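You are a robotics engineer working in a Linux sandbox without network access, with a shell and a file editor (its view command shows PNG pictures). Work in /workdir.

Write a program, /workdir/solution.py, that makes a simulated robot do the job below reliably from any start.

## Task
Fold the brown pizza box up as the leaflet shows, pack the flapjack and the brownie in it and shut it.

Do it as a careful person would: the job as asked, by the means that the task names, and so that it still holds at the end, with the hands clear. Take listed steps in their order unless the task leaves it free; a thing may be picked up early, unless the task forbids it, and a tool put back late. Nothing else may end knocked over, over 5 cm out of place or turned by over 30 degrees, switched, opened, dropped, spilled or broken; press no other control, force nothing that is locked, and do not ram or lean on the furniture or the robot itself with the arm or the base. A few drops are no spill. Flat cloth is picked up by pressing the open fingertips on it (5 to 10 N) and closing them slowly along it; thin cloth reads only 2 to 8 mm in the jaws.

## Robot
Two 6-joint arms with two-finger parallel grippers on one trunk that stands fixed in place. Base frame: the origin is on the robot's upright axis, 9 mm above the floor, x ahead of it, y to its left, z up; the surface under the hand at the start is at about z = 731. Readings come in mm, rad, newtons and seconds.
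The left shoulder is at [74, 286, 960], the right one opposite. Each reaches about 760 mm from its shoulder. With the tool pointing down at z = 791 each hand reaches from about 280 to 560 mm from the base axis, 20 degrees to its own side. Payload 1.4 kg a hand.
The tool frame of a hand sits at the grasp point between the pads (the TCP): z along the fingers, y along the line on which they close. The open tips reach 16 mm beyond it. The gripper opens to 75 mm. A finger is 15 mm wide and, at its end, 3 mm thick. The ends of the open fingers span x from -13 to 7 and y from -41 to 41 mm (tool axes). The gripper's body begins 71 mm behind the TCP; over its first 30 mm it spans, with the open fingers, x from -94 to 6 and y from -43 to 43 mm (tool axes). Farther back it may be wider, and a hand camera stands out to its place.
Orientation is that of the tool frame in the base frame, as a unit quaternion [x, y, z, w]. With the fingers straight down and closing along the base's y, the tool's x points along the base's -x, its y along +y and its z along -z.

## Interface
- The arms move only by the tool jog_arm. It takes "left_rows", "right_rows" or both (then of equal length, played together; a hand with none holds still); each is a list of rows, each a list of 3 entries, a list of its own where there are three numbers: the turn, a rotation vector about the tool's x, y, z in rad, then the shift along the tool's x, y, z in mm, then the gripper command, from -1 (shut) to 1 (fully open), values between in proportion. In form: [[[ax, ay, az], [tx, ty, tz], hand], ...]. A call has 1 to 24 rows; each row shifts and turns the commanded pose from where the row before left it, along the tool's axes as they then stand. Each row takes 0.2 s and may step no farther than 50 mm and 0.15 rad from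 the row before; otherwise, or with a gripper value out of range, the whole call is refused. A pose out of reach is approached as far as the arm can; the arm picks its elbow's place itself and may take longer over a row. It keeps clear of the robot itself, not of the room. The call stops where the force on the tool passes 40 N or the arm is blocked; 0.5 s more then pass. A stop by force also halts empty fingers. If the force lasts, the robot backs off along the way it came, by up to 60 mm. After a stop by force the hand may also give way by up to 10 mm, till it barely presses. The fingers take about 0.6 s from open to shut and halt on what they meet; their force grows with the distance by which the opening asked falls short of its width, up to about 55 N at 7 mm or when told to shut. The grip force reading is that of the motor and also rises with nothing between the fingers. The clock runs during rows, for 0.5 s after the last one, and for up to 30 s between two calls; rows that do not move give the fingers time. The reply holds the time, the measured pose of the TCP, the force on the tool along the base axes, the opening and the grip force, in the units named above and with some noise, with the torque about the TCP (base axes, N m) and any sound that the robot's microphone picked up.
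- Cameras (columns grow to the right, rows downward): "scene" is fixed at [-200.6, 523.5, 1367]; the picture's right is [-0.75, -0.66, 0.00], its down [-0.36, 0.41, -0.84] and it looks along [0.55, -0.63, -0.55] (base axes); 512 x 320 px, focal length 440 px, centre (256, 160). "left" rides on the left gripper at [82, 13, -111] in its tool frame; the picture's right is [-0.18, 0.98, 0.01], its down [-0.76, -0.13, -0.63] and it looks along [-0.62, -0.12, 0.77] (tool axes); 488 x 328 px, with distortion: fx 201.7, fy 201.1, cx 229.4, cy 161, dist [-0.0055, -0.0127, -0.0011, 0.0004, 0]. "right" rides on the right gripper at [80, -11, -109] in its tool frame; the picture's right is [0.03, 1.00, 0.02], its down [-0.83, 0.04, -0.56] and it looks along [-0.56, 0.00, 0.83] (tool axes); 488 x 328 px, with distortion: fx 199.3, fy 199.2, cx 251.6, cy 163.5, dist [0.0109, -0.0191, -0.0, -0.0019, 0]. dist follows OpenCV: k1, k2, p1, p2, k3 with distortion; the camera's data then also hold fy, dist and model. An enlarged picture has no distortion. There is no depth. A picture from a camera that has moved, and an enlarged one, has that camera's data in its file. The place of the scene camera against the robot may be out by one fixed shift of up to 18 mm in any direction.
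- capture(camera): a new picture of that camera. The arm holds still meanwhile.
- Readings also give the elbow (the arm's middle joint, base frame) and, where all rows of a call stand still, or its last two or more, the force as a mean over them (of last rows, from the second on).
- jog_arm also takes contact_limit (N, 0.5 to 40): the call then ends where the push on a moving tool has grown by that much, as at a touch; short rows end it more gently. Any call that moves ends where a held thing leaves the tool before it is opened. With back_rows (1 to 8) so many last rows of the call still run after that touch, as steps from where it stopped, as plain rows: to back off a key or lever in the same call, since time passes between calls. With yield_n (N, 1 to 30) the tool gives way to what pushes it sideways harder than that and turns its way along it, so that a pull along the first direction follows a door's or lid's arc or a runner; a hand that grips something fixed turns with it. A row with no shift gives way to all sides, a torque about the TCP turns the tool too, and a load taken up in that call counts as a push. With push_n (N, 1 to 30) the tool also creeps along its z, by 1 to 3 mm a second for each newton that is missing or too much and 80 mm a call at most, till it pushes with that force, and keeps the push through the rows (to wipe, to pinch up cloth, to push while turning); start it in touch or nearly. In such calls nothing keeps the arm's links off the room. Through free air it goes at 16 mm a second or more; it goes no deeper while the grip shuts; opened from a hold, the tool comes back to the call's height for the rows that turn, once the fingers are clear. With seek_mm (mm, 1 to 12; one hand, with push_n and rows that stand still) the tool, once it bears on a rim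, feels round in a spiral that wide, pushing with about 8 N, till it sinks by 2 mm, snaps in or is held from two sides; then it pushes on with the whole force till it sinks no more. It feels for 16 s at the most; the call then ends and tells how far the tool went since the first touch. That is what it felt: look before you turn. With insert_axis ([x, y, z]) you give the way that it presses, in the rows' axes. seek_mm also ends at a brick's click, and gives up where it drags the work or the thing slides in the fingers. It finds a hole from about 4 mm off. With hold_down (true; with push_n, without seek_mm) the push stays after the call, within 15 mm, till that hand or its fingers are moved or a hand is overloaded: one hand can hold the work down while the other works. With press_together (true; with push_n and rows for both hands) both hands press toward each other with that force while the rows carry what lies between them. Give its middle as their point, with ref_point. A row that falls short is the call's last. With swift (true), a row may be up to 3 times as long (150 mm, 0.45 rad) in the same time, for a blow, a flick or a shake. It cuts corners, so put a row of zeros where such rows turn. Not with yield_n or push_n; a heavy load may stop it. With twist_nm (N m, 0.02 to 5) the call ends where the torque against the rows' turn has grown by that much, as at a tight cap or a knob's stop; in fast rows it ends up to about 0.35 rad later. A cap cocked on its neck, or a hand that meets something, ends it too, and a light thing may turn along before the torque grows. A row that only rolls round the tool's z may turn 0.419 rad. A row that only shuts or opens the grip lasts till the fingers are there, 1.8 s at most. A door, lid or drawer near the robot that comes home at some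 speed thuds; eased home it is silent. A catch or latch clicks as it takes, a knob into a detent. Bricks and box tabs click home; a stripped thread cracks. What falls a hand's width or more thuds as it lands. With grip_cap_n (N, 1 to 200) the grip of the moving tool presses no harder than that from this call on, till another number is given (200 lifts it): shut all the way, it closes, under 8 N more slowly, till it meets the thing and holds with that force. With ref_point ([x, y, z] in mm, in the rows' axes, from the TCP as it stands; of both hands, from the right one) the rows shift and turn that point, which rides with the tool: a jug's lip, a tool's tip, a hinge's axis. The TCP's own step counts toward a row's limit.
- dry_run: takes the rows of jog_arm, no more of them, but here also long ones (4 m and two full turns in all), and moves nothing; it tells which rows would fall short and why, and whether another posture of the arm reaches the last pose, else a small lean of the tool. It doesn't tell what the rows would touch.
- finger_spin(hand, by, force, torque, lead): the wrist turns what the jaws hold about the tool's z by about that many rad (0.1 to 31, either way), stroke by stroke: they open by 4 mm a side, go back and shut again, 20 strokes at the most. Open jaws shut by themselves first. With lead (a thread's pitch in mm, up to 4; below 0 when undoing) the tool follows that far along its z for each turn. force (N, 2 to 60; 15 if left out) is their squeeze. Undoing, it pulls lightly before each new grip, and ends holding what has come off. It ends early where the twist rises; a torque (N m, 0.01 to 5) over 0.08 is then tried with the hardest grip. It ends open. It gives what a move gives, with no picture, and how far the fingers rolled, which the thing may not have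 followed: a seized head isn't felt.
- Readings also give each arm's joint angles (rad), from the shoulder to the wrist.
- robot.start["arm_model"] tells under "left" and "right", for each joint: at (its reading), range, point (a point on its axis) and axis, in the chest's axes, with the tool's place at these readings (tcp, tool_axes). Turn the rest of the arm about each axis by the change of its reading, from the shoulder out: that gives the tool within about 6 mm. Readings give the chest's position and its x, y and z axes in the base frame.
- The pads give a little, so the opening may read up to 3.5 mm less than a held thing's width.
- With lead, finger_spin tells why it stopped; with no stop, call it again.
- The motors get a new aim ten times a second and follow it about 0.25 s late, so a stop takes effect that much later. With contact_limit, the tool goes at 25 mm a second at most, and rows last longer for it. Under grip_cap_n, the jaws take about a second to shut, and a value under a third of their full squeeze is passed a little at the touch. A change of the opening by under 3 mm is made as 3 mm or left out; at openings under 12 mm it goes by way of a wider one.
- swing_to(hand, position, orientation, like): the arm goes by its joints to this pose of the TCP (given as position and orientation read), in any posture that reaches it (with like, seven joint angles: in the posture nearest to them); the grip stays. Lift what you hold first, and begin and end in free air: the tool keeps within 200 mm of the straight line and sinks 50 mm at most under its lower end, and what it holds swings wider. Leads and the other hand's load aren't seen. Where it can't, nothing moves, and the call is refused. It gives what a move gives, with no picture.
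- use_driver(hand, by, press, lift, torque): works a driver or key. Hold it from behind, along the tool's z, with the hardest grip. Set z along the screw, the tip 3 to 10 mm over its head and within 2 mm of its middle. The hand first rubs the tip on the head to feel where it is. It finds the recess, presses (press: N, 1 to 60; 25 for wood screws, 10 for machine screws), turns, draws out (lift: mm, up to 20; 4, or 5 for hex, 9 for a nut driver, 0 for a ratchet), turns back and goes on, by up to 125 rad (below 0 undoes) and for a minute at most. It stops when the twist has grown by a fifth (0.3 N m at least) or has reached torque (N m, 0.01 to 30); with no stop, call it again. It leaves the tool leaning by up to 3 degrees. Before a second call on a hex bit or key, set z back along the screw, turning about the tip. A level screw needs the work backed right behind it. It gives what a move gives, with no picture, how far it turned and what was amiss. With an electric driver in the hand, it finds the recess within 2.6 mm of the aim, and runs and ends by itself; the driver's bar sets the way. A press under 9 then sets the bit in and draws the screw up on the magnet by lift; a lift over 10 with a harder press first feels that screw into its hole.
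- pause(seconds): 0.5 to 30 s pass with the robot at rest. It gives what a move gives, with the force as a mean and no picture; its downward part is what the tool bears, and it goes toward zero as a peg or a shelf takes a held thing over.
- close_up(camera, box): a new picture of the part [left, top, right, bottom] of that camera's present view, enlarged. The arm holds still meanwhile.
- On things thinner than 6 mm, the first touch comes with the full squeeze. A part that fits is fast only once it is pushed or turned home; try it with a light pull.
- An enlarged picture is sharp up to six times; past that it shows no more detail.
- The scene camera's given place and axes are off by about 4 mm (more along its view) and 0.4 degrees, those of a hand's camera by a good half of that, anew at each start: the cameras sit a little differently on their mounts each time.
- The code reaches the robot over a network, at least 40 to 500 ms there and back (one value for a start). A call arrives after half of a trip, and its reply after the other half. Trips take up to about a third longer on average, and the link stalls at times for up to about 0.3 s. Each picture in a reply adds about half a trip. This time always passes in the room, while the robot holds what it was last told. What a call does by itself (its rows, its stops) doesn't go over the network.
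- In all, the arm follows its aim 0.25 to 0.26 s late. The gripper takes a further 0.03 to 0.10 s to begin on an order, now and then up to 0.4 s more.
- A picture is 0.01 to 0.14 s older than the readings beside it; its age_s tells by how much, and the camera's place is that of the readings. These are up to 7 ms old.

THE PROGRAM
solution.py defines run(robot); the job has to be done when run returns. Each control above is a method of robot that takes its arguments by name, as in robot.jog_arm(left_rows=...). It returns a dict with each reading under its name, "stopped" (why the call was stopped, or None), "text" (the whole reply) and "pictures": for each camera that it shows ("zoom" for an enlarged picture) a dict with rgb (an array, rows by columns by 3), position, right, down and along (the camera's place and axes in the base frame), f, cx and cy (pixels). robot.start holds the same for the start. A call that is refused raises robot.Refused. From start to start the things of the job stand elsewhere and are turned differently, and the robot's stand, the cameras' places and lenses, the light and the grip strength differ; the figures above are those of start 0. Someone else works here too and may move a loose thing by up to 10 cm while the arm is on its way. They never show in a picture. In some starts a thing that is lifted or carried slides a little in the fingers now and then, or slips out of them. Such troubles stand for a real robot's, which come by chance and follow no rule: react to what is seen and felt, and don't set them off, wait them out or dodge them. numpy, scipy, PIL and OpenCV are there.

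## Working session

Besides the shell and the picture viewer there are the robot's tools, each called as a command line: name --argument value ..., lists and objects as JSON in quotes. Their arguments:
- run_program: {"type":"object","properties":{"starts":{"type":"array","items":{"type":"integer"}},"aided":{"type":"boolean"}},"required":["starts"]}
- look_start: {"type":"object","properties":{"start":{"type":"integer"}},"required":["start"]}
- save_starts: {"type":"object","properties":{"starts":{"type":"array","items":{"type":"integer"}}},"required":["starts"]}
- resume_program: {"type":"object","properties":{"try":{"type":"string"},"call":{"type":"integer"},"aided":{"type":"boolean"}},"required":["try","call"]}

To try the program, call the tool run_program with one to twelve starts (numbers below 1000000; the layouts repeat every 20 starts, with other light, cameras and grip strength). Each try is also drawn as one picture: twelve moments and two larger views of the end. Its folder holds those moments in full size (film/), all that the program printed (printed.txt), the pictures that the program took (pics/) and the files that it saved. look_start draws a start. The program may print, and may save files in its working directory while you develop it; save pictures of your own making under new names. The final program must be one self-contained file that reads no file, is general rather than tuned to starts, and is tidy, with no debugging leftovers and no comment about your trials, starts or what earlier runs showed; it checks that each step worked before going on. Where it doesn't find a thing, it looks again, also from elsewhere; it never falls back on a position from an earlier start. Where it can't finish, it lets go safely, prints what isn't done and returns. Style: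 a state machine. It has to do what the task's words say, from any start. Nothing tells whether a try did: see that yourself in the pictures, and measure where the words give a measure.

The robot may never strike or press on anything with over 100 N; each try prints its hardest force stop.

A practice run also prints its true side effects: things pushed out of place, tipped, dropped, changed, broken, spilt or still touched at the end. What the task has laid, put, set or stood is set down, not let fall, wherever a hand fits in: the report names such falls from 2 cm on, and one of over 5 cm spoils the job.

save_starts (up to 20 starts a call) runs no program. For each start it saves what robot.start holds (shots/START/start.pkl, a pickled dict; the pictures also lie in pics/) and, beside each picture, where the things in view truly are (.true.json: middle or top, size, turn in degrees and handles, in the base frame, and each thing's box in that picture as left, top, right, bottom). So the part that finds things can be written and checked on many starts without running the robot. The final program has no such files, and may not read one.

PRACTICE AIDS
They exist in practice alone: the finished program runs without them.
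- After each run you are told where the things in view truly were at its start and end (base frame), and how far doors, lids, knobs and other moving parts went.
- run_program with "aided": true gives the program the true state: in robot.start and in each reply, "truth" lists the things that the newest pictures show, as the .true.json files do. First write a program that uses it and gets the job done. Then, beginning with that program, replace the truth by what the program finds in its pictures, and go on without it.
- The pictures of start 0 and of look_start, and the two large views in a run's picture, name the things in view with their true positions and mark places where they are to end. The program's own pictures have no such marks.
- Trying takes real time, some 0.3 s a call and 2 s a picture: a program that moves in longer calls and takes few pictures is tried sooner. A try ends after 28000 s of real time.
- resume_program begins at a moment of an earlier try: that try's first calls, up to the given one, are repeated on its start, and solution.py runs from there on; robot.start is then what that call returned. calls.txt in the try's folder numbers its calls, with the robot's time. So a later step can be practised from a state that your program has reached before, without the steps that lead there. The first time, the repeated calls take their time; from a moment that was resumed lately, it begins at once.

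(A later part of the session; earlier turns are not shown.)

```bash
cd /workdir && cat dev/arm.py dev/rig.py
```

```text
from box import *  #DEV

FULL_OPEN = 75.0
DRAG = np.array([7, 21, 15, 13, 15, 15]) * 1e-3         # rad by which friction lets each joint trail
STIFFNESS = np.array([80, 80, 80, 10, 10, 10]) * 1e3    # N mm / rad
TIP = np.array([0.0, 0.0, 16.0])
UP = np.array([0.0, 0.0, 1.0])

# An arm's unknown errors: foot turn and shift, joint zeros, sag under weight, play, hand turn and shift.
ERROR_MEAN = np.r_[0, -0.02, 0, 0, 0, 0, [0] * 6, 0.008, 0, 0.008, 0.015, 0.003, [0.001] * 5, [0] * 6]
ERROR_SPREAD = np.r_[[0.008] * 3, [12] * 3, 0.015, 0.02, 0.02, 0.05, 0.03, 0.07, 0.015, 0.015, 0.015, 0.02,
                     [0.001] * 6, [0.005] * 3, [1.5] * 3]


class Trouble(Exception):
    """A step did not work."""


class OutOfReach(Trouble):
    """The robot can't make a move."""


class Way:
    """A waypoint: true hand pose, opening, force to press with at a point of the hand, mm per row, the only
    standing panels and things that may be touched (None: any panel), and whether the box is no obstacle at all."""

    def __init__(self, pose, opening=None, push=(0, 0, 0), step=20.0, at=TIP, touch=None, on_box=False):
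        self.pose, self.opening, self.step, self.at, self.touch, self.on_box = pose, opening, step, at, touch, on_box
        self.push = np.r_[push, np.cross(pose[:3, :3] @ (at - TIP), push)]


class Arm:
    """One arm: what it was told, what it reads, and where its hand truly is."""

    def __init__(self, side, start):
        self.side = side
        self.chain = Chain(start["arm_model"][side], np.array(start["chest position"]))
        self.errors = ERROR_MEAN.copy()
        self.aim = np.array(start["arm_model"][side]["at"])[JOINTS]
        self.opening, self.push, self.lead = FULL_OPEN, np.zeros(6), np.zeros(6)
        self.holding = False
        self.read(start)
        self.wanted = self.q.copy()
        self.mount = inverse(self.chain.pose(self.aim)) @ camera_frame(start["pictures"][side])
        self.lens = self.mount.copy()

    def read(self, reply):
        q = np.array(reply[self.side + "_joint angles"])[JOINTS]
        J = self.chain.jacobian(q)[:3]
        miss = np.array(reply[self.side + "_position"]) - self.chain.pose(q)[:3, 3]
        self.q = q + J.T @ np.linalg.solve(J @ J.T + 4e4 * np.eye(3), miss)
        self.width = reply[self.side + "_gripper_width"]
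        self.force = np.array(reply.get(self.side + "_mean force", reply[self.side + "_wrist_force"]))
        self.torque = 1000 * np.array(reply[self.side + "_torque"])

    def let_be(self):
        """Takes the place that the arm has got to as the one that it was told."""
        self.aim, self.wanted, self.push, self.lead = self.q.copy(), self.q.copy(), np.zeros(6), np.zeros(6)

    def back_drag(self, q):
        """The friction against turning each joint backward; the shoulder then lifts the arm's weight."""
        reach = np.linalg.norm((self.chain.pose(q)[:3, 3] - self.chain.points[0])[:2])
        return np.r_[DRAG[0], 0.003 + 6e-5 * reach, DRAG[2:]]

    def strain(self):
        """To which side of its play each joint is drawn, from -1 to 1."""
        return np.clip((self.aim - self.q) / DRAG, -1, 1)

    def corrected(self, q, strain=0.0, slopes=False):
        """True hand pose at these joint readings; with slopes, also its change (hand axes) with each error."""
        e, chain = self.errors, self.chain
        lever = -chain.jacobian(q, (-44, 0, -90))[2] / [1, 400, 300, 100, 100, 1]
        bends = np.hstack([np.eye(6), np.diag(lever)[:, 1:5], -np.eye(6) * strain])
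        true = q + bends @ e[6:22]
        R = turn(e[:3])
        T = frame(R, e[3:6] + chain.points[1] - R @ chain.points[1]) @ chain.pose(true) @ frame(turn(e[22:25]), e[25:])
        if not slopes:
            return T
        J = chain.jacobian(true)
        back = T[:3, :3].T
        foot = np.block([[back, np.zeros((3, 3))], [back @ np.cross(np.eye(3), T[:3, 3] - chain.points[1]).T, back]])
        return T, np.hstack([foot, np.vstack([back @ R @ J[3:], back @ R @ J[:3]]) @ bends, np.eye(6)])

    def pose(self):
        return self.corrected(self.q, self.strain())

    def goal(self):
        """The pose that was last asked for."""
        return self.corrected(self.wanted)

    def joints_for(self, pose):
        read = pose
        for _ in range(3):
            q = self.chain.solve(read)
            read = self.chain.pose(q) @ inverse(self.corrected(q)) @ pose
        return self.chain.solve(read)

    def press_angles(self, q, push):
        return self.chain.jacobian(q, TIP).T @ push / STIFFNESS

    def lines(self, ways):
        """Steps (joints, opening, push) along straight lines through the waypoints."""
        T, opening, push, steps = self.goal(), self.opening, self.push, []
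        for way in ways:
            to_open = opening if way.opening is None else way.opening
            swing = np.linalg.norm(turn_vector(T[:3, :3].T @ way.pose[:3, :3]))
            length = max(np.linalg.norm(way.pose[:3, 3] - T[:3, 3]), 100 * swing, abs(to_open - opening) / 2,
                         2 * np.linalg.norm((way.push - push)[:3]))
            count = max(1, int(np.ceil(max(length / way.step, swing / 0.09) - 1e-3)))
            for share in np.arange(1, count + 1) / count:
                steps.append((self.joints_for(blend(T, way.pose, share)), opening + share * (to_open - opening),
                              push + share * (way.push - push)))
            T, opening, push = way.pose, to_open, way.push
        return steps

    def sweep(self, route, opening=FULL_OPEN):
        """Steps along straight lines of the joints, eased at both ends."""
        legs = (np.abs(np.diff(route, axis=0)) / [0.06, 0.06, 0.06, 0.08, 0.08, 0.09]).max(1) + 1e-6
        count = int(legs.sum()) + 2
        gone = legs.sum() * (1 - np.cos(np.pi * np.arange(1, count + 1) / count)) / 2
        joints = np.array([np.interp(gone, np.r_[0, legs.cumsum()], angles) for angles in np.transpose(route)])
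        return [(q, opening, np.zeros(6)) for q in joints.T]

    def aims(self, steps):
        """What to tell the joints and the fingers for these steps; each joint is led by what friction takes back."""
        aims = []
        for q, opening, push in steps:
            self.lead = np.clip(self.lead + 5 * (q - self.wanted), -0.95 * self.back_drag(q), 0.95 * DRAG)
            self.wanted, self.opening, self.push = q, opening, push
            aims.append((q + self.lead + self.press_angles(q, push), opening))
        return aims

    def trimmed_aim(self):
        """An aim that takes up what each joint still lacks."""
        lack = self.wanted - self.q + self.errors[16:22] * self.strain()
        drag = np.where(lack > 0, DRAG, self.back_drag(self.q))
        lead = np.sign(lack) * np.clip((self.aim - self.q) * np.sign(lack), 0.75 * drag, 1.6 * drag)
        self.lead = np.where(np.abs(lack) > 0.0012, lead, self.aim - self.wanted)
        return self.wanted + self.lead, self.opening

    def spaced(self, aims):
        """The aims within the joints' ranges, with more between those that lie over a row apart."""
        spaced, A = [], self.chain.pose(self.aim)
        for aim, opening in aims:
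            aim = self.chain.clipped(aim)
            B = self.chain.pose(aim)
            spin, shift = np.linalg.norm(twist(inverse(A) @ B).reshape(2, 3), axis=1)
            count = int(max(shift / 48, spin / 0.145)) + 1
            spaced += [(self.chain.solve(blend(A, B, i / count)), opening) for i in range(1, count)] + [(aim, opening)]
            A = B
        return spaced

    def row(self, aim, opening):
        step = twist(inverse(self.chain.pose(self.aim)) @ self.chain.pose(aim))
        self.aim = aim
        return [step[:3].tolist(), step[3:].tolist(), float(np.clip(2 * opening / FULL_OPEN - 1, -1, 1))]
from belief import *  #DEV
from clear import *  #DEV
from collections import Counter
from contextlib import contextmanager, suppress

PARKED = np.array([-0.25, 0.1, 1.6, 1.3, 1.57, 0.0])
RAISED = np.array([0.25, 1.45, 1.25])       # shoulder, elbow and wrist with the hand high above everything
ARMS_APART, AIMS_APART = 24.0, 15.0
MOST_LACK = 13.0
MOST_STRAIN = 0.42      # rad by which a joint can be held back before its motor gives up


class Rehearsed(Exception):
    """Ends the rehearsal of a stroke, with the room that the hands would lack."""


class Rig(Belief):
    """Moves both arms and keeps them clear of each other, of the robot, of the box and of the other things."""

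    def __init__(self, robot):
        super().__init__(robot.start)
        self.robot, self.heard, self.things = robot, "", {}
        self.rehearsing, self.chosen = False, Counter()

    # Motion

    def jog(self, aims, checked, **options):
        """Makes one call of the robot, unless it tells beforehand that a row would fall short."""
        before = {arm: arm.aim for arm in aims}
        rows = {arm.side + "_rows": [arm.row(*aim) for aim in its] for arm, its in aims.items()}
        if checked and "fall short" in self.robot.dry_run(**rows)["text"]:
            debug('! dry', self.robot.dry[:150], round(sphere_gap(*[arm_spheres(a, a.aim, a.opening) for a in self.arms])))  #DEV
            for arm in aims:
                arm.let_be()
                arm.aim = before[arm]
            raise OutOfReach("a hand would come too near to the robot")
        reply = self.robot.jog_arm(**rows, **options)
        for arm in self.arms:
            arm.read(reply)
        if reply.get('heard'): debug('! sound', reply['heard'])  #DEV
        self.heard += reply.get("heard") or ""
        return reply

    def send(self, aims, rest=1, checked=True, **options):
        """Plays the arms' aims together, and some rows of rest. Card that springs away from a finger stops
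        the robot as a lost load would; the move then goes on from there."""
        aims = {arm: arm.spaced(its) for arm, its in aims.items()}
        count = max(map(len, aims.values())) + rest
        aims = {arm: its + its[-1:] * (count - len(its)) for arm, its in aims.items()}
        for first in range(0, count, 24):
            reply = self.jog({arm: its[first:first + 24] for arm, its in aims.items()}, checked, **options)
            stopped = reply["stopped"] or ""
            if "left the tool" in stopped and not (self.left.holding or self.right.holding):
                debug('!', stopped[:60])  #DEV
                row = re.search(r"row (\d+)", stopped)
                done = first + (int(row[1]) - 1 if row else 0)
                remaining = {arm: aims[arm][done:] if arm in aims else [(arm.aim, arm.opening)] for arm in self.arms}
                for arm in self.arms:
                    arm.aim = arm.q.copy()
                return self.send(remaining, 1, checked, **options)
            if stopped or "out of reach" in reply["text"]:
                for arm in self.arms:
                    arm.let_be() if stopped else self.reset(arm)
                raise Trouble("a move was cut short: %s" % (stopped or "out of reach"))

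    def play(self, steps, **options):
        for arm, its in steps.items():
            if min(arm.chain.margin(q) for q, _, _ in its) < 0.01:
                debug(min((q for q, _, _ in its), key=arm.chain.margin).round(2).tolist())  #DEV
                raise OutOfReach("the %s hand can't reach" % arm.side)
        self.send({arm: arm.aims(its) for arm, its in steps.items()}, **options)

    def go(self, arm, *ways, **options):
        self.play({arm: arm.lines(ways)}, **options)

    def wait(self, seconds):
        for _ in range(int(np.ceil(seconds / 30))):
            reply = self.robot.pause(seconds=float(seconds / np.ceil(seconds / 30)))
            for arm in self.arms:
                arm.read(reply)

    def reset(self, arm):
        """Tells the robot anew, as an absolute pose, that an arm is meant to be where it is."""
        debug('! reset', arm.side, (1000 * (arm.aim - arm.q)).round())  #DEV
        arm.let_be()
        T = arm.chain.pose(arm.aim)
        with suppress(self.robot.Refused):
            arm.read(self.robot.swing_to(hand=arm.side, position=T[:3, 3].tolist(), like=np.insert(arm.aim, 2, 0).tolist(),
                                         orientation=Rotation.from_matrix(T[:3, :3]).as_quat().tolist()))

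    def trim(self, arm, within=0.8):
        """Nudges a hand in free air until it is where it was asked to be."""
        for _ in range(5):
            if np.linalg.norm(apply(arm.pose(), TIP) - apply(arm.goal(), TIP)) < within:
                break
            self.send({arm: [arm.trimmed_aim()]})

    def follow(self, arm, ways, axes, low, high, force, slack=5.0):
        """Goes through the waypoints against a load, which is learned on the way in each waypoint's own axes
        and kept within bounds. The waypoints go along when the box and the hand that holds it give way.
        Gives how many of them were reached before the hand stuck or slipped off."""
        force, holder = np.array(force, float), self.other(arm)
        held = apply(holder.pose(), TIP)

        def lag_behind(way, R):
            pose = frame(origin=(apply(holder.pose(), TIP) - held) * [1, 1, 0]) @ way.pose
            return pose, R.T @ (apply(pose, way.at) - apply(arm.pose(), way.at))

        for reached, (way, R) in enumerate(zip(ways, axes)):
            pose, lag = lag_behind(way, R)
            for tries in range(12 if lag[0] > 0 or way is ways[-1] else -1, -1, -1):
                try:
                    self.go(arm, Way(pose, way.opening, R @ force, way.step, way.at))
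                except OutOfReach:
                    return reached
                pose, lag = lag_behind(way, R)
                debug("follow", reached, force, lag, (pose - way.pose)[:2, 3], watch(self))  #DEV
                if abs(lag[1]) > 25:
                    return reached
                lag[0] += max(abs(lag[1]) - 10, 0)
                give = (R.T @ arm.chain.jacobian(arm.q, way.at)[:3]) ** 2 @ (1 / STIFFNESS)
                was, force = force, np.clip(force + 0.7 * lag / give, low, high)
                if lag[0] < slack and (abs(force[1] - was[1]) * give[1] < slack or lag[0] < -slack):
                    break
                if lag[0] >= slack and (was[0] >= high[0] or not tries):
                    return reached
        return len(ways)

    # Planning

    def other(self, arm):
        return self.left if arm is self.right else self.right

    @contextmanager
    def supposing(self, angles):
        """Lets moves be planned for the box as it is going to be."""
        present, self.angles = self.angles, {**self.angles, **angles}
        try:
            yield
        finally:
            self.angles = present

    def rehearse(self, stroke, place):
        """The room that the hands would lack for a stroke if the box lay at a place. Nothing moves."""
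        present, self.places[-1], self.rehearsing = self.places[-1], place, True
        try:
            stroke()
        except Rehearsed as rehearsed:
            return rehearsed.args[0]
        finally:
            self.places[-1], self.rehearsing = present, False

    def gaps_at(self, place):
        """The distance from each of the other things if the box lay at a place."""
        frames = panel_frames(self.angles)
        outline = [apply(frames[name], [*ends[0], 0]) for name, ends in zip(LINE_PANELS, LINE_ENDS)]
        return {name: block_gap(apply(lying(*place, TABLE), outline), block) for name, block in self.things.items()}

    def can_slide(self, to):
        """Whether the box gets to a place without pushing the other things."""
        gaps = np.array([list(self.gaps_at(place).values()) for place in np.linspace(self.places[-1], to, 5)])
        return (gaps >= np.minimum(gaps[0], 8)).all()

    def cramp(self, spheres, touch=(), aloft=True):
        """By how many mm an arm would lack room from the robot, the box, the other things and the table; aloft,
        also from whatever else may lie on the table."""
        local = np.c_[apply(inverse(self.box()), spheres[:, :3]), spheres[:, 3]]
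        fingers, frames = 2 * len(FINGER), panel_frames(self.angles)
        gaps = panel_gaps(local, frames)
        standing = [gaps[name][:fingers].min() for name, T in frames.items()
                    if touch is not None and name not in touch and T[2, 2] < 0.98]
        heights = local[:, 2] - local[:, 3]
        lacks = [trunk_lack(spheres), 14 - min(gap[fingers:].min() for gap in gaps.values()),
                 58 - heights.min() if aloft else 16 - heights[fingers:].min(), 2 * (9 - min(standing, default=9))]
        lacks += [max(6 - block_gap(spheres[:fingers], block), 14 - block_gap(spheres[fingers:], block))
                  for name, block in self.things.items() if name not in (touch or ())]
        self.why = lacks  #DEV
        return max(0, *lacks)

    def rate(self, arm, plan, options):
        """For each option whose waypoints, plan(option), the arm can reach: the lack of room, the option, and the
        spheres that the arm fills, truly and as it is told, which is what the robot keeps clear. Options count
        less if they come late or were chosen for this stroke before."""
        for rank, option in enumerate(options):
            worst, filled, told = 0, [], []
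            for way in plan(option):
                q = arm.joints_for(way.pose)
                aim = q + arm.press_angles(q, way.push)
                margin = min(arm.chain.margin(q), 0.1 + arm.chain.margin(aim), 0.15 + MOST_STRAIN - np.abs(aim - q).max())
                worst = max(worst, 120 * (0.15 - margin))
                if worst <= MOST_LACK:
                    filled.append(arm_spheres(arm, q, way.opening))
                    told.append(arm_spheres(arm, aim, way.opening) if way.push.any() else filled[-1])
                    worst = max(worst, trunk_lack(told[-1]), 0 if way.on_box else self.cramp(filled[-1], way.touch, False))
                if worst > MOST_LACK:
                    if os.environ.get('WHY'): print(option, len(filled), round(worst), np.round(getattr(self, "why", 0)), q.round(2).tolist())  #DEV
                    break
            else:
                worst += 2 * rank / len(options) + min(2 * self.chosen[option], 5)
                yield worst, option, [spheres[spheres[:, 3] > 2.5] for spheres in map(np.vstack, (filled, told))]

    def choose(self, arm, plan, options):
        """The first of the options that leave an arm most room to work alone; the other one is parked."""
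        others = arm_spheres(self.other(arm), PARKED, FULL_OPEN)
        best, least = None, MOST_LACK + 4
        for lack, option, (spheres, _) in self.rate(arm, plan, options):
            if os.environ.get('WHY'): print(option, lack, sphere_gap(spheres, others))  #DEV
            lack += max(0, ARMS_APART - sphere_gap(spheres, others))
            if lack < least:
                best, least = [option], lack
            if least < 2:
                break
        self.settle(best, least)
        self.park(self.other(arm))
        return best[0]

    def choose_both(self, arm, plan, options, others_plan, others_options):
        """An option for each arm, such that they can work side by side."""
        firsts, seconds = (sorted(self.rate(*its), key=lambda rated: rated[0]) for its in
                           ((arm, plan, options), (self.other(arm), others_plan, others_options)))
        best, least = None, MOST_LACK + 4
        for first, second in sorted(product(firsts[:60], seconds[:80]), key=lambda pair: pair[0][0] + pair[1][0]):
            lack = first[0] + second[0]
            if lack >= least:
                break
            for stride in (5, 1):
                if lack < least:
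                    gaps = [sphere_gap(some[::stride], others[::stride]) for some, others in zip(first[2], second[2])]
                    lack = first[0] + second[0] + max(0, ARMS_APART - gaps[0], 1.5 * (AIMS_APART - gaps[1]))
            if os.environ.get('WHY'): print('pair', first[1], second[1], round(first[0]), round(second[0]), [round(sphere_gap(*s)) for s in zip(first[2], second[2])])  #DEV
            if lack < least:
                best, least = (first[1], second[1]), lack
        self.settle(best, least)
        return best

    def settle(self, choice, lack):
        if self.rehearsing:
            raise Rehearsed(lack)
        debug("! choose", "", choice, round(lack, 1))  #DEV
        if choice is None:
            raise Trouble("the hands have no room to work")
        self.chosen.update(choice)

    def travel(self, arm, q, opening=FULL_OPEN, first=False):
        """Takes a hand through free air to these joint angles, over the box and round the other arm,
        which is parked if this one goes first and finds it in the way."""
        other = self.other(arm)
        others = arm_spheres(other, other.q, other.width)

        def raised(q, by):
            return np.r_[q[0], q[1:4] + by * (RAISED - q[1:4]), q[4:]]

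        def lack(route):
            passed = (arm_spheres(arm, a + share * (b - a), opening)
                      for a, b in zip(route, route[1:]) for share in np.arange(0.05, 1, 0.1))
            return max(max(self.cramp(spheres), ARMS_APART - sphere_gap(spheres, others)) for spheres in passed)

        best, least = None, np.inf
        for by in (0, 0.2, 0.45, 0.7, 1):
            route = [arm.wanted] + [raised(arm.wanted, by), raised(q, by)] * (by > 0) + [q]
            cost = lack(route) + 2 * by
            if cost < least:
                best, least = route, cost
            if cost < 2 * by + 1:
                break
        if first and least > 4:
            self.park(other)
            return self.travel(arm, q, opening)
        if least > 10: debug("! travel", arm.side, round(least), max([round(self.cramp(arm_spheres(arm, a + t * (b - a), opening))), i, round(t, 2), np.argmax(self.why).item()] for i, (a, b) in enumerate(zip(best, best[1:])) for t in np.arange(0.05, 1, 0.1).tolist()))  #DEV
        if least > 22:
            raise Trouble("the %s hand has no free way" % arm.side)
        self.play({arm: arm.sweep(best, opening)}, rest=2)

    def park(self, arm):
        if not np.allclose(arm.wanted, PARKED):
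            self.travel(arm, PARKED)

    def hover(self, arm, way, height=85.0, first=True):
        """Takes a hand to a height over a waypoint."""
        lift = TABLE + height - apply(way.pose, TIP)[2]
        self.travel(arm, arm.joints_for(frame(origin=lift * UP) @ way.pose), way.opening, first)

    def lift_off(self, arm, height=85.0):
        """Stops pressing, where the hand has got to, and raises it as straight as its joints allow."""
        here = frame(arm.goal()[:3, :3], (arm.pose() if arm.push.any() else arm.goal())[:3, 3])
        lift = max(TABLE + height - apply(here, TIP)[2], 10)
        steps = arm.lines([Way(frame(origin=6 * UP) @ here, step=10), Way(frame(origin=lift * UP) @ here, step=15)])
        self.play({arm: [(arm.chain.clipped(q), *rest) for q, *rest in steps]})
        if np.abs(arm.aim - arm.q).max() > 0.075:
            self.reset(arm)

    def back_out(self, arm):
        """Lets go of the card and draws a hand back above the box: along its fingers, or else upward."""
        for back in (-arm.pose()[:3, 2], UP, unit((0.6, 0, 1))):
            here = arm.pose()
            length = (TABLE + 100 - apply(here, TIP)[2]) / max(back[2], 0.6)
            if length > 25:
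                ways = [Way(here, min(arm.width + 14, FULL_OPEN), step=4), Way(frame(origin=length * back) @ here, step=8)]
                with suppress(Trouble):
                    self.send({arm: arm.aims(arm.lines(ways))}, checked=False)
            self.reset(arm)
            if length <= 25:
                return
```

```bash
cd /workdir && cat dev/job.py dev/box.py dev/dbg.py
```

```text
from fold import *  #DEV
from pack import *  #DEV
from collections import Counter
from functools import partial

MOST_TURNS = 16
MOST_MOVES = 4

# Where the box's floor (x, y, yaw) leaves the hands most room for each kind of work, and what is far from there.
FLAT_SPOT, WALLS_SPOT, LID_SPOT = (350, -170, 0), (378, -160, 0.05), (372, -80, 0.09)
FAR = np.array([15, 50, 0.1])

# For each panel that is bent over: where along it a hand may work, and where the other one may hold.
GRIPS = {
    "side+": ((-30, -55), [(-45, 60)]),
    "side-": ((-30, -55), [(25, 60), (0, 75)]),
    "wing+": ((25, 0), [(-45, -195), (-45, -175)]),
    "wing-": ((25, 0, -20), [(35, -180), (15, -170)]),
    "flap": ((0, 25), [(-35, -200), (-35, -185)]),
}


class Job:
    """The state machine. A state goes by what was last measured: it gives True if its step is done, and otherwise
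    makes one stroke toward that and measures again."""

    def __init__(self, robot):
        self.rig = Rig(robot)
        self.nearest, self.strokes, self.choices = None, Counter(), {}
        self.state, self.turns, self.upset = 0, 0, False

    STATES = (
        ("survey", "find the box and the board"),
        ("sides", "fold up the sides"),
        ("ears", "fold in the ears"),
        ("front_wall", "fold up the front wall"),
        ("inner_wall", "roll in the inner wall and lock its tabs"),
        ("lid_edges", "fold up the lid's wings and flap"),
        ("back_wall", "fold up the back wall"),
        ("pack", "pack the flapjack and the brownie"),
        ("shut", "shut the lid"),
    )

    def run(self):
        while self.state < len(self.STATES) and self.turns < MOST_TURNS:
            self.turns += 1
            turn_begins(self)  #DEV
            try:
                if self.upset:
                    self.recover()
                if getattr(self, self.STATES[self.state][0])():
                    self.state, self.turns = self.state + 1, 0
                    stage_done(self)  #DEV
            except (Trouble, self.rig.robot.Refused) as trouble:
                troubled(trouble)  #DEV
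                print("While trying to %s: %s" % (self.STATES[self.state][1], trouble))
                self.upset = True
        self.finish()

    def recover(self):
        for arm in self.rig.arms:
            self.rig.back_out(arm)
        if self.state:
            inspect(self.rig, self.rig.right)
        self.upset = False

    def finish(self):
        for move, arm in product((self.rig.back_out, self.rig.park)[not self.upset:], self.rig.arms):
            try:
                move(arm)
            except (Trouble, self.rig.robot.Refused) as trouble:
                print("While clearing the hands: %s" % trouble)
        undone = [words for _, words in self.STATES[self.state:]]
        print("Not done: %s." % "; ".join(undone) if undone else "The box is folded, packed and shut.")

    # Helpers of the states

    def roomier_place(self, stroke, slide, spot):
        """A place near the spot with clearly more room for a stroke, if that is needed and the box can get there.
        Its floor never comes much nearer to the table's edge than the blank lay."""
        rig, here = self.rig, self.rig.places[-1]
        best, least, tried = None, rig.rehearse(stroke, here) - 3, [here]
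        yaws = np.radians(np.arange(-24, 17, 4)) if slide is carry_box else here[2:]
        places = np.array(list(product(range(300, 421, 10), range(-260, -39, 20), yaws)))
        for place in places[np.linalg.norm((places - spot) / FAR, axis=1).argsort()]:
            if least < (2 if best is None else 3) or len(tried) > 30:
                break
            new = np.linalg.norm((place - tried) / FAR, axis=1).min() > 0.9
            if new and place[0] > self.nearest + 55 and rig.can_slide(place):
                tried.append(place)
                lack = rig.rehearse(stroke, place)
                if lack < least and rig.rehearse(partial(slide, rig, place), here) < 8:
                    best, least = place, lack
        if len(tried) > 1: debug("! place", stroke.func.__name__, place_of(rig.box()).round(), None if best is None else best * [1, 1, 57.3], round(least, 1), len(tried))  #DEV
        return best

    def work(self, spot, looker, stroke, *arguments):
        """Makes a stroke and measures what it did. Where the hands lack room for it, the box is moved instead."""
        rig, kind, stroke = self.rig, (stroke, *arguments[:1]), partial(stroke, self.rig, *arguments)
        rig.chosen = self.choices.setdefault(kind, Counter())
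        slide = carry_box if rig.angles["side+"] > 60 else drag_box
        place = self.roomier_place(stroke, slide, spot) if self.strokes["move", self.state] < MOST_MOVES else None
        if place is None:
            self.strokes[kind] += 1
            stroke()
        else:
            self.strokes["move", self.state] += 1
            slide(rig, place)
        inspect(rig, looker if place is None else rig.right)

    def pry(self, spot, name, to_angle):
        self.work(spot, self.rig.right, pry_up, name, to_angle)

    def stands(self, spot, name, least, angles, dwells):
        """Gives whether a panel rests at least this steeply, and else bends it, farther and longer each time."""
        rig, bends = self.rig, self.strokes[bend_over, name]
        if rig.angles[name] >= least - 2 * np.clip(bends - 1, 0, 4):
            return True
        if rig.angles[name] < 10:
            self.pry(spot, name, 42)
        else:
            nth = min(bends, len(angles) - 1) if rig.angles[name] > 0.6 * least else 0
            self.work(spot, rig.right, bend_over, name, *GRIPS[name], angles[nth], dwells[nth])
        return False

    # States

    def survey(self):
        rig = self.rig
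        find_box(rig)
        calibrate(rig, rig.right)
        calibrate(rig, rig.left)
        rig.things = find_things(rig)
        self.nearest = apply(rig.box(), [(-SIDE_END, v, 0) for v in (-EAR_V, EAR_V)])[:, 0].min()
        return True

    def sides(self):
        rig, here = self.rig, self.rig.places[-1]
        if rig.gaps_at(here).get("cloth", np.inf) < -4 and rig.angles["side+"] < 10 and self.turns < 4:
            drag_box(rig, here - 42 * rig.box()[:3, 0])
            inspect(rig, rig.right)
            return False
        return all(self.stands(spot, name, 76, (147, 150), (60, 150))
                   for spot, name in ((FLAT_SPOT, "side+"), (WALLS_SPOT, "side-")))

    def ears(self):
        rig = self.rig
        for name in ("back ear+", "back ear-", "front ear+", "front ear-"):
            if rig.angles[name] < 66:
                arm = rig.right if "back" in name else rig.left
                self.work(WALLS_SPOT, arm, tuck_ear, name, arm, min(146 + 7 * self.strokes[tuck_ear, name], 160))
                return False
        return True

    def front_wall(self):
        rig = self.rig
        if rig.angles["front"] > 45:
            return True
        if Stance(rig, "front").on_edge(front_shape(rig), 0)[1] < 10:
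            self.pry(WALLS_SPOT, "inner", 52)
        else:
            self.work(WALLS_SPOT, rig.left, raise_front)
        return False

    def inner_wall(self):
        rig = self.rig
        if rig.angles["front"] > 80 and sum(front_shape(rig)) > 250:
            rig.angles = {**rig.angles, **LOCKED}
            return True
        for name in ("side+", "side-"):
            if rig.angles[name] < 78 and self.strokes[straighten, name] <= self.strokes[roll_and_lock,]:
                self.work(LID_SPOT, rig.right, straighten, name)
                return False
        self.work(LID_SPOT, rig.left, roll_and_lock)
        return False

    def lid_edges(self):
        return (all(self.stands(LID_SPOT, name, 88, (163, 168), (10, 60)) for name in ("wing+", "wing-"))
                and self.stands(LID_SPOT, "flap", 50, (120, 132, 144), (0, 0, 0)))

    def back_wall(self):
        rig = self.rig
        if rig.angles["back"] > 22:
            return True
        self.work(LID_SPOT, rig.left, lift_lid if lid_end(rig)[1] < 30 else raise_back)
        return False

    def pack(self):
        rig = self.rig
        bars = find_bars(rig)
        loose = [bar for bar in bars if not any(lies_in(rig, bar, slot) for slot in SLOTS)]
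        if not loose:
            return True
        free = next(slot for slot in SLOTS if not any(lies_in(rig, bar, slot) for bar in bars))
        self.work(LID_SPOT, rig.left, pack_bar, free, loose[0])
        return False

    def shut(self):
        rig = self.rig
        if rig.angles["back"] > 78 and abs(rig.angles["back"] + rig.angles["lid"] - 182) < 6:
            return True
        self.work(LID_SPOT, rig.left, shut_lid)
        return False


def run(robot):
    Job(robot).run()
from kin import *  #DEV
from scipy.spatial import ConvexHull

# The blank, in mm, lying flat: u runs across it, v toward its front, from the middle of its floor.
CARD = 3.0
SIDE_U, SIDE_END = 86.5, 134.5
FLOOR_V, EAR_V = 91.5, 88.3
TOP_V, INNER_V, INNER_END = 139.5, 146.5, 192.0
LID_V, FLAP_V, FLAP_END = -139.7, -313.0, -352.6
WING_U, WING_END = 82.4, 121.9


def across(*corners):
    """Outline that is symmetric across the blank, from its corners on the +u side."""
    return list(corners) + [(-u, v) for u, v in reversed(corners)]


def blank_panels():
    """name: (parent, point on the crease, direction from the crease into the panel, outline)."""
    panels = {
        "floor": (None, None, None, across((SIDE_U, -FLOOR_V), (SIDE_U, FLOOR_V))),
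        "front": ("floor", (0, FLOOR_V), (0, 1), across((SIDE_U, FLOOR_V), (87.8, 97), (87.8, TOP_V))),
        "top": ("front", (0, TOP_V), (0, 1), across((83.5, TOP_V), (83.5, INNER_V))),
        "inner": ("top", (0, INNER_V), (0, 1), across(
            (83.5, INNER_V), (80, INNER_END), (64.5, INNER_END), (63.5, 195), (31.5, 195), (30.5, INNER_END))),
        "back": ("floor", (0, -FLOOR_V), (0, -1), across((SIDE_U, -FLOOR_V), (SIDE_U, LID_V))),
        "lid": ("back", (0, LID_V), (0, -1), across((WING_U, LID_V), (WING_U, FLAP_V))),
        "flap": ("lid", (0, FLAP_V), (0, -1), across((77, FLAP_V), (65.5, FLAP_END))),
    }
    for tag, s in (("+", 1), ("-", -1)):
        def mirrored(*corners):
            return [(s * u, v) for u, v in corners]
        panels["side" + tag] = ("floor", (s * SIDE_U, 0), (s, 0), mirrored(
            (SIDE_U, -EAR_V), (SIDE_END, -EAR_V), (SIDE_END, EAR_V), (SIDE_U, EAR_V)))
        panels["front ear" + tag] = ("side" + tag, (s * 111, EAR_V), (0, 1), mirrored(
            (90, EAR_V), (90, 147.5), (122.5, 147.5), (132.6, 128), (132.6, EAR_V)))
        panels["back ear" + tag] = ("side" + tag, (s * 111, -EAR_V), (0, -1), mirrored(
            (90, -EAR_V), (90, -143.3), (122.5, -143.3), (132.6, -124), (132.6, -EAR_V)))
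        panels["wing" + tag] = ("lid", (s * WING_U, -240), (s, 0), mirrored(
            (WING_U, -146.5), (90.5, -148), (100, -154.5), (108, -165), (WING_END, -190), (WING_END, -291),
            (WING_U, -306)))
    return panels


PANELS = blank_panels()
CREASES = [name for name in PANELS if name != "floor"]
HULLS = {name: ConvexHull(panel[3]).equations for name, panel in PANELS.items()}


def depth_of(name):
    """How far a panel reaches from its crease, without tabs."""
    _, point, direction, outline = PANELS[name]
    return np.sort((np.array(outline) - point) @ direction)[-5 if name == "inner" else -1]


def panel_frames(angles):
    """Where each panel of the flat blank goes when the creases stand at these angles (degrees)."""
    frames = {"floor": np.eye(4)}
    for name in CREASES:
        parent, point, (du, dv), _ = PANELS[name]
        hinge = about(np.array([*point, CARD / 2]), (dv, -du, 0), np.radians(angles.get(name, 0.0)))
        frames[name] = frames[parent] @ hinge
    return frames


def carried_by(creases):
    """The panels that move when these creases bend."""
    moved = []
    for name in CREASES:
        if name in creases or PANELS[name][0] in moved:
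            moved.append(name)
    return moved


def camera_frame(picture):
    axes = np.array([picture["right"], picture["down"], picture["along"]]).T
    return frame(Rotation.from_matrix(axes).as_matrix(), picture["position"])


def to_pixels(picture, points):
    """Pixel columns and rows of points that are given in the camera's own axes."""
    xy = points[..., :2] / np.maximum(points[..., 2:], 1.0)
    if picture.get("dist") is not None:
        k1, k2, p1, p2, k3 = picture["dist"]
        x, y = xy[..., 0], xy[..., 1]
        r2 = np.minimum(x * x + y * y, 2.6)
        gain = 1 + r2 * (k1 + r2 * (k2 + r2 * k3))
        xy = np.stack([x * gain + 2 * p1 * x * y + p2 * (r2 + 2 * x * x),
                       y * gain + p1 * (r2 + 2 * y * y) + 2 * p2 * x * y], -1)
    return xy * [picture["f"], picture.get("fy", picture["f"])] + [picture["cx"] - 0.5, picture["cy"] - 0.5]
from truth import *  #DEV
from viz import *  #DEV
from job import *  #DEV
import pickle, os, copy, time, zlib, base64, io, traceback
np.set_printoptions(precision=1, suppress=True, linewidth=200)
_DBG={'n':0,'txt':[],'robot':None,'rec':[],'base':0,'troubles':0}
CK=None; OPT={}
def now():
    R=_DBG['robot']; return _DBG['base']+len(R.log)-1 if R else 0
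def debug(*a):
    _DBG['txt'].append(' '.join(map(str,('[%d]'%now(),)+a)))
    if _DBG['robot'] is None: print(_DBG['txt'][-1])
class Log:
    def __init__(s,robot): s.r=robot; s.start=robot.start; s.Refused=robot.Refused; s.log=[('start',{},robot.start)]; s.truth=truth_of(robot.start); s.t=0
    def __getattr__(s,n):
        if n.startswith('__'): raise AttributeError(n)
        def f(**k):
            if len(s.log)>1 and time.time()-s.log[1][2]['wall']>OPT.get('wall',4200): raise Stop
            r=getattr(s.r,n)(**k)
            if n=='dry_run': s.dry=r['text']
            s.log.append((n,k,{**r,'pictures':{},'wall':time.time(),'cpu':time.process_time()})); s.truth=truth_of(r) or s.truth; s.t=r.get('time_s',s.t); return r
        return f
def _strip(o):
    if isinstance(o,dict): return {k:(np.zeros_like(v) if k=='rgb' else _strip(v)) for k,v in o.items()}
    return o
class _P(pickle.Pickler):
    def persistent_id(s,o):
        if isinstance(o,Log): return 'robot'
        if callable(o) and hasattr(o,'__name__') and globals().get(o.__name__) is o and o.__module__==Log.__module__: return o.__name__
class _U(pickle.Unpickler):
    def persistent_load(s,p): return _DBG['robot'] if p=='robot' else globals()[p]
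def save(state,name):
    R=_DBG['robot']
    if R is None: return
    f=io.BytesIO(); _P(f).dump((state,_strip(R.start),now(),_DBG.get('B0')))
    open('%s_%d.ck'%(name,now()),'wb').write(base64.b64encode(zlib.compress(f.getvalue())))
def restore():
    R=_DBG['robot']
    if CK is None: return None
    state,start,_DBG['base'],_DBG['B0']=_U(io.BytesIO(zlib.decompress(base64.b64decode(CK)))).load()
    if R: R.start=start
    return state
class Stop(Exception): pass
def turn_begins(job):
    R=_DBG['robot']; name=job.STATES[job.state][0]
    debug('==',name,job.turns,'t=%.0f'%(R.t if R else 0))
    if job.rig.things: save(job,name)
    if job.turns>OPT.get('turns',99): raise Stop
def stage_done(job):
    snap(job.rig,(0,-60,30),300,job.STATES[job.state-1][0])
    if job.STATES[job.state-1][0]==OPT.get('until'): raise Stop
def troubled(e):
    debug('! TROUBLE',str(e)[:200],[f.name for f in traceback.extract_tb(e.__traceback__)[1:]]); _DBG['troubles']+=1
    if _DBG['troubles']>OPT.get('troubles',6): raise Stop
def run(robot):
    robot=_DBG['robot']=Log(robot)
    try: main(robot)
    except Stop: pass
    finally:
        L=robot.log; debug('end t=%.0f wall=%.0f cpu=%.0f'%(robot.t,time.time()-L[min(1,len(L)-1)][2].get('wall',0),time.process_time()))
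        pickle.dump(L,open('log.pkl','wb')); open('debug.txt','w').write('\n'.join(_DBG['txt'])+'\n')
        for k in range(0,len(_DBG['rec']),16): pickle.dump(_DBG['rec'][k:k+16],open('rec%02d.pkl'%(k//16),'wb'))
def main(robot):
    job=restore() or Job(robot)
    if 'only' in OPT: job.STATES=[s for s in Job.STATES if s[0] in OPT['only'].split(',')]
    if CK: job.turns=0; job.rig.worked=list(getattr(job.rig,'worked',[])); job.choices={}; job.rig.chosen=Counter()
    if 'do' in OPT: exec(OPT['do'])
    job.run()
def truth():
    R=_DBG['robot']; t=R.truth if R else {}
    return true_box(t) if 'floor' in t else (None,{n:x['now'] for n,x in t.items() if 'now' in x})
def record(rig,picture,*args,kind='box'):
    R=_DBG['robot']; P={k:v for k,v in picture.items() if k not in('log','free','drawn','bars')}
    _DBG['rec'].append(dict(kind=kind,call=now(),picture=P,args=copy.deepcopy(args),truth=R.truth,box=rig.box()))
def place_of(B): return np.r_[B[:2,3],np.degrees(np.arctan2(B[1,0],B[0,0]))]
def report(rig,arm,picture,f):
    B,ang=truth(); _DBG.setdefault('ang',{}).update(ang)
    debug('look',arm.side[0],'%d/%.2f'%(len(f.match),f.match.mean() if len(f.match) else 0),'%.2f'%f.weakest,'d',np.degrees(np.linalg.norm(f.shift[:3])).round(1),np.linalg.norm(f.shift[3:]).round(1),place_of(rig.box()).round(),'' if B is None else (place_of(B)-place_of(rig.box())).round())
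def shape_report(rig,views):
    ang=_DBG['ang']; _DBG['rec'].append(dict(kind='shape',call=now(),views=[({k:v for k,v in p.items() if k not in('log','free','drawn')},c) for p,_,c in views],ang=dict(ang),found=dict(rig.angles),worked=rig.worked))
    debug('seen',place_of(rig.box()).round(),' '.join('%s %.0f(%.0f)'%(n,a,ang.get(n,np.nan)) for n,a in rig.angles.items() if n in rig.worked or abs(a-ang.get(n,a))>5 or abs(a-_DBG.get('was',{}).get(n,a))>5)); _DBG['was']=dict(rig.angles)
def bar_error(rig,top):
    t=_DBG['robot'].truth; B=truth()[0]; B=_DBG['Bl']=_DBG.get('Bl') if B is None else B
    E=[]
    for n in ('flapjack','brownie'):
        if n in t and B is not None:
            d=inverse(inverse(rig.box())@top)@inverse(B)@lying(*t[n]['centre'][:2],np.radians(t[n]['yaw']),t[n]['centre'][2]+10)
            E.append((np.linalg.norm(d[:3,3]),n,np.r_[d[:3,3],(place_of(d)[2]+90)%180-90]))
    return '%s %s'%min(E)[1:] if E else ''
def snap(rig,P,w=60,tag=''):
    if not _DBG['robot']: return
    s=rig.robot.start['pictures']['scene']; P=apply(rig.box(),P); c=apply(inverse(camera_frame(s)),P)
    x,y=to_pixels(s,c); w=w*s['f']/c[2]
    try: r=rig.robot.close_up(camera='scene',box=[max(0,int(x-w)),max(0,int(y-w*.625)),min(512,int(x+w)),min(320,int(y+w*.625))])
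    except rig.robot.Refused: return
    im=r['pictures']['zoom']['rgb'][...,::-1]; im=(255*(im/255.)**.8).astype('uint8'); cv2.putText(im,'%d %s'%(now(),tag),(5,20),0,.6,(255,0,0),2); cv2.imwrite('sn%04d.jpg'%now(),im)
def tell(rig,tag='',arm=None):
    if not _DBG['robot']: return
    B,ang=truth(); o=[watch(rig)]
    if B is not None: o+=['box',(place_of(B)-place_of(rig.box())).round(),'tilt',_DBG['robot'].truth['floor'].get('tilt')]
    if arm is not None:
        I=inverse(rig.box()); o+=['tip',apply(I@arm.pose(),TIP),'err',apply(I@arm.pose(),TIP)-apply(I@arm.goal(),TIP),'F',(I[:3,:3]@arm.force).round(),'w',arm.width]
    debug(tag,*o)
def gauge(rig,arm,stance):
    if not _DBG['robot']: return ''
    return '%s/%.0f/%.0f/%.0f'%(watch(rig),arm.width,rig.robot.log[-1][2][arm.side+'_gripper_force'],stance.axes()[:3,0]@arm.force)
def watch(rig):
    if not _DBG['robot']: return ''
    ang=truth()[1]; names=list(rig.worked)
    if 'top' in names: names+=['side+','side-','front ear+','front ear-']
    if 'lid' in names: names+=['wing+','wing-']
    return ' '.join(('%.1f' if OPT.get('fine') else '%.0f')%ang.get(n,np.nan) for n in names)
```

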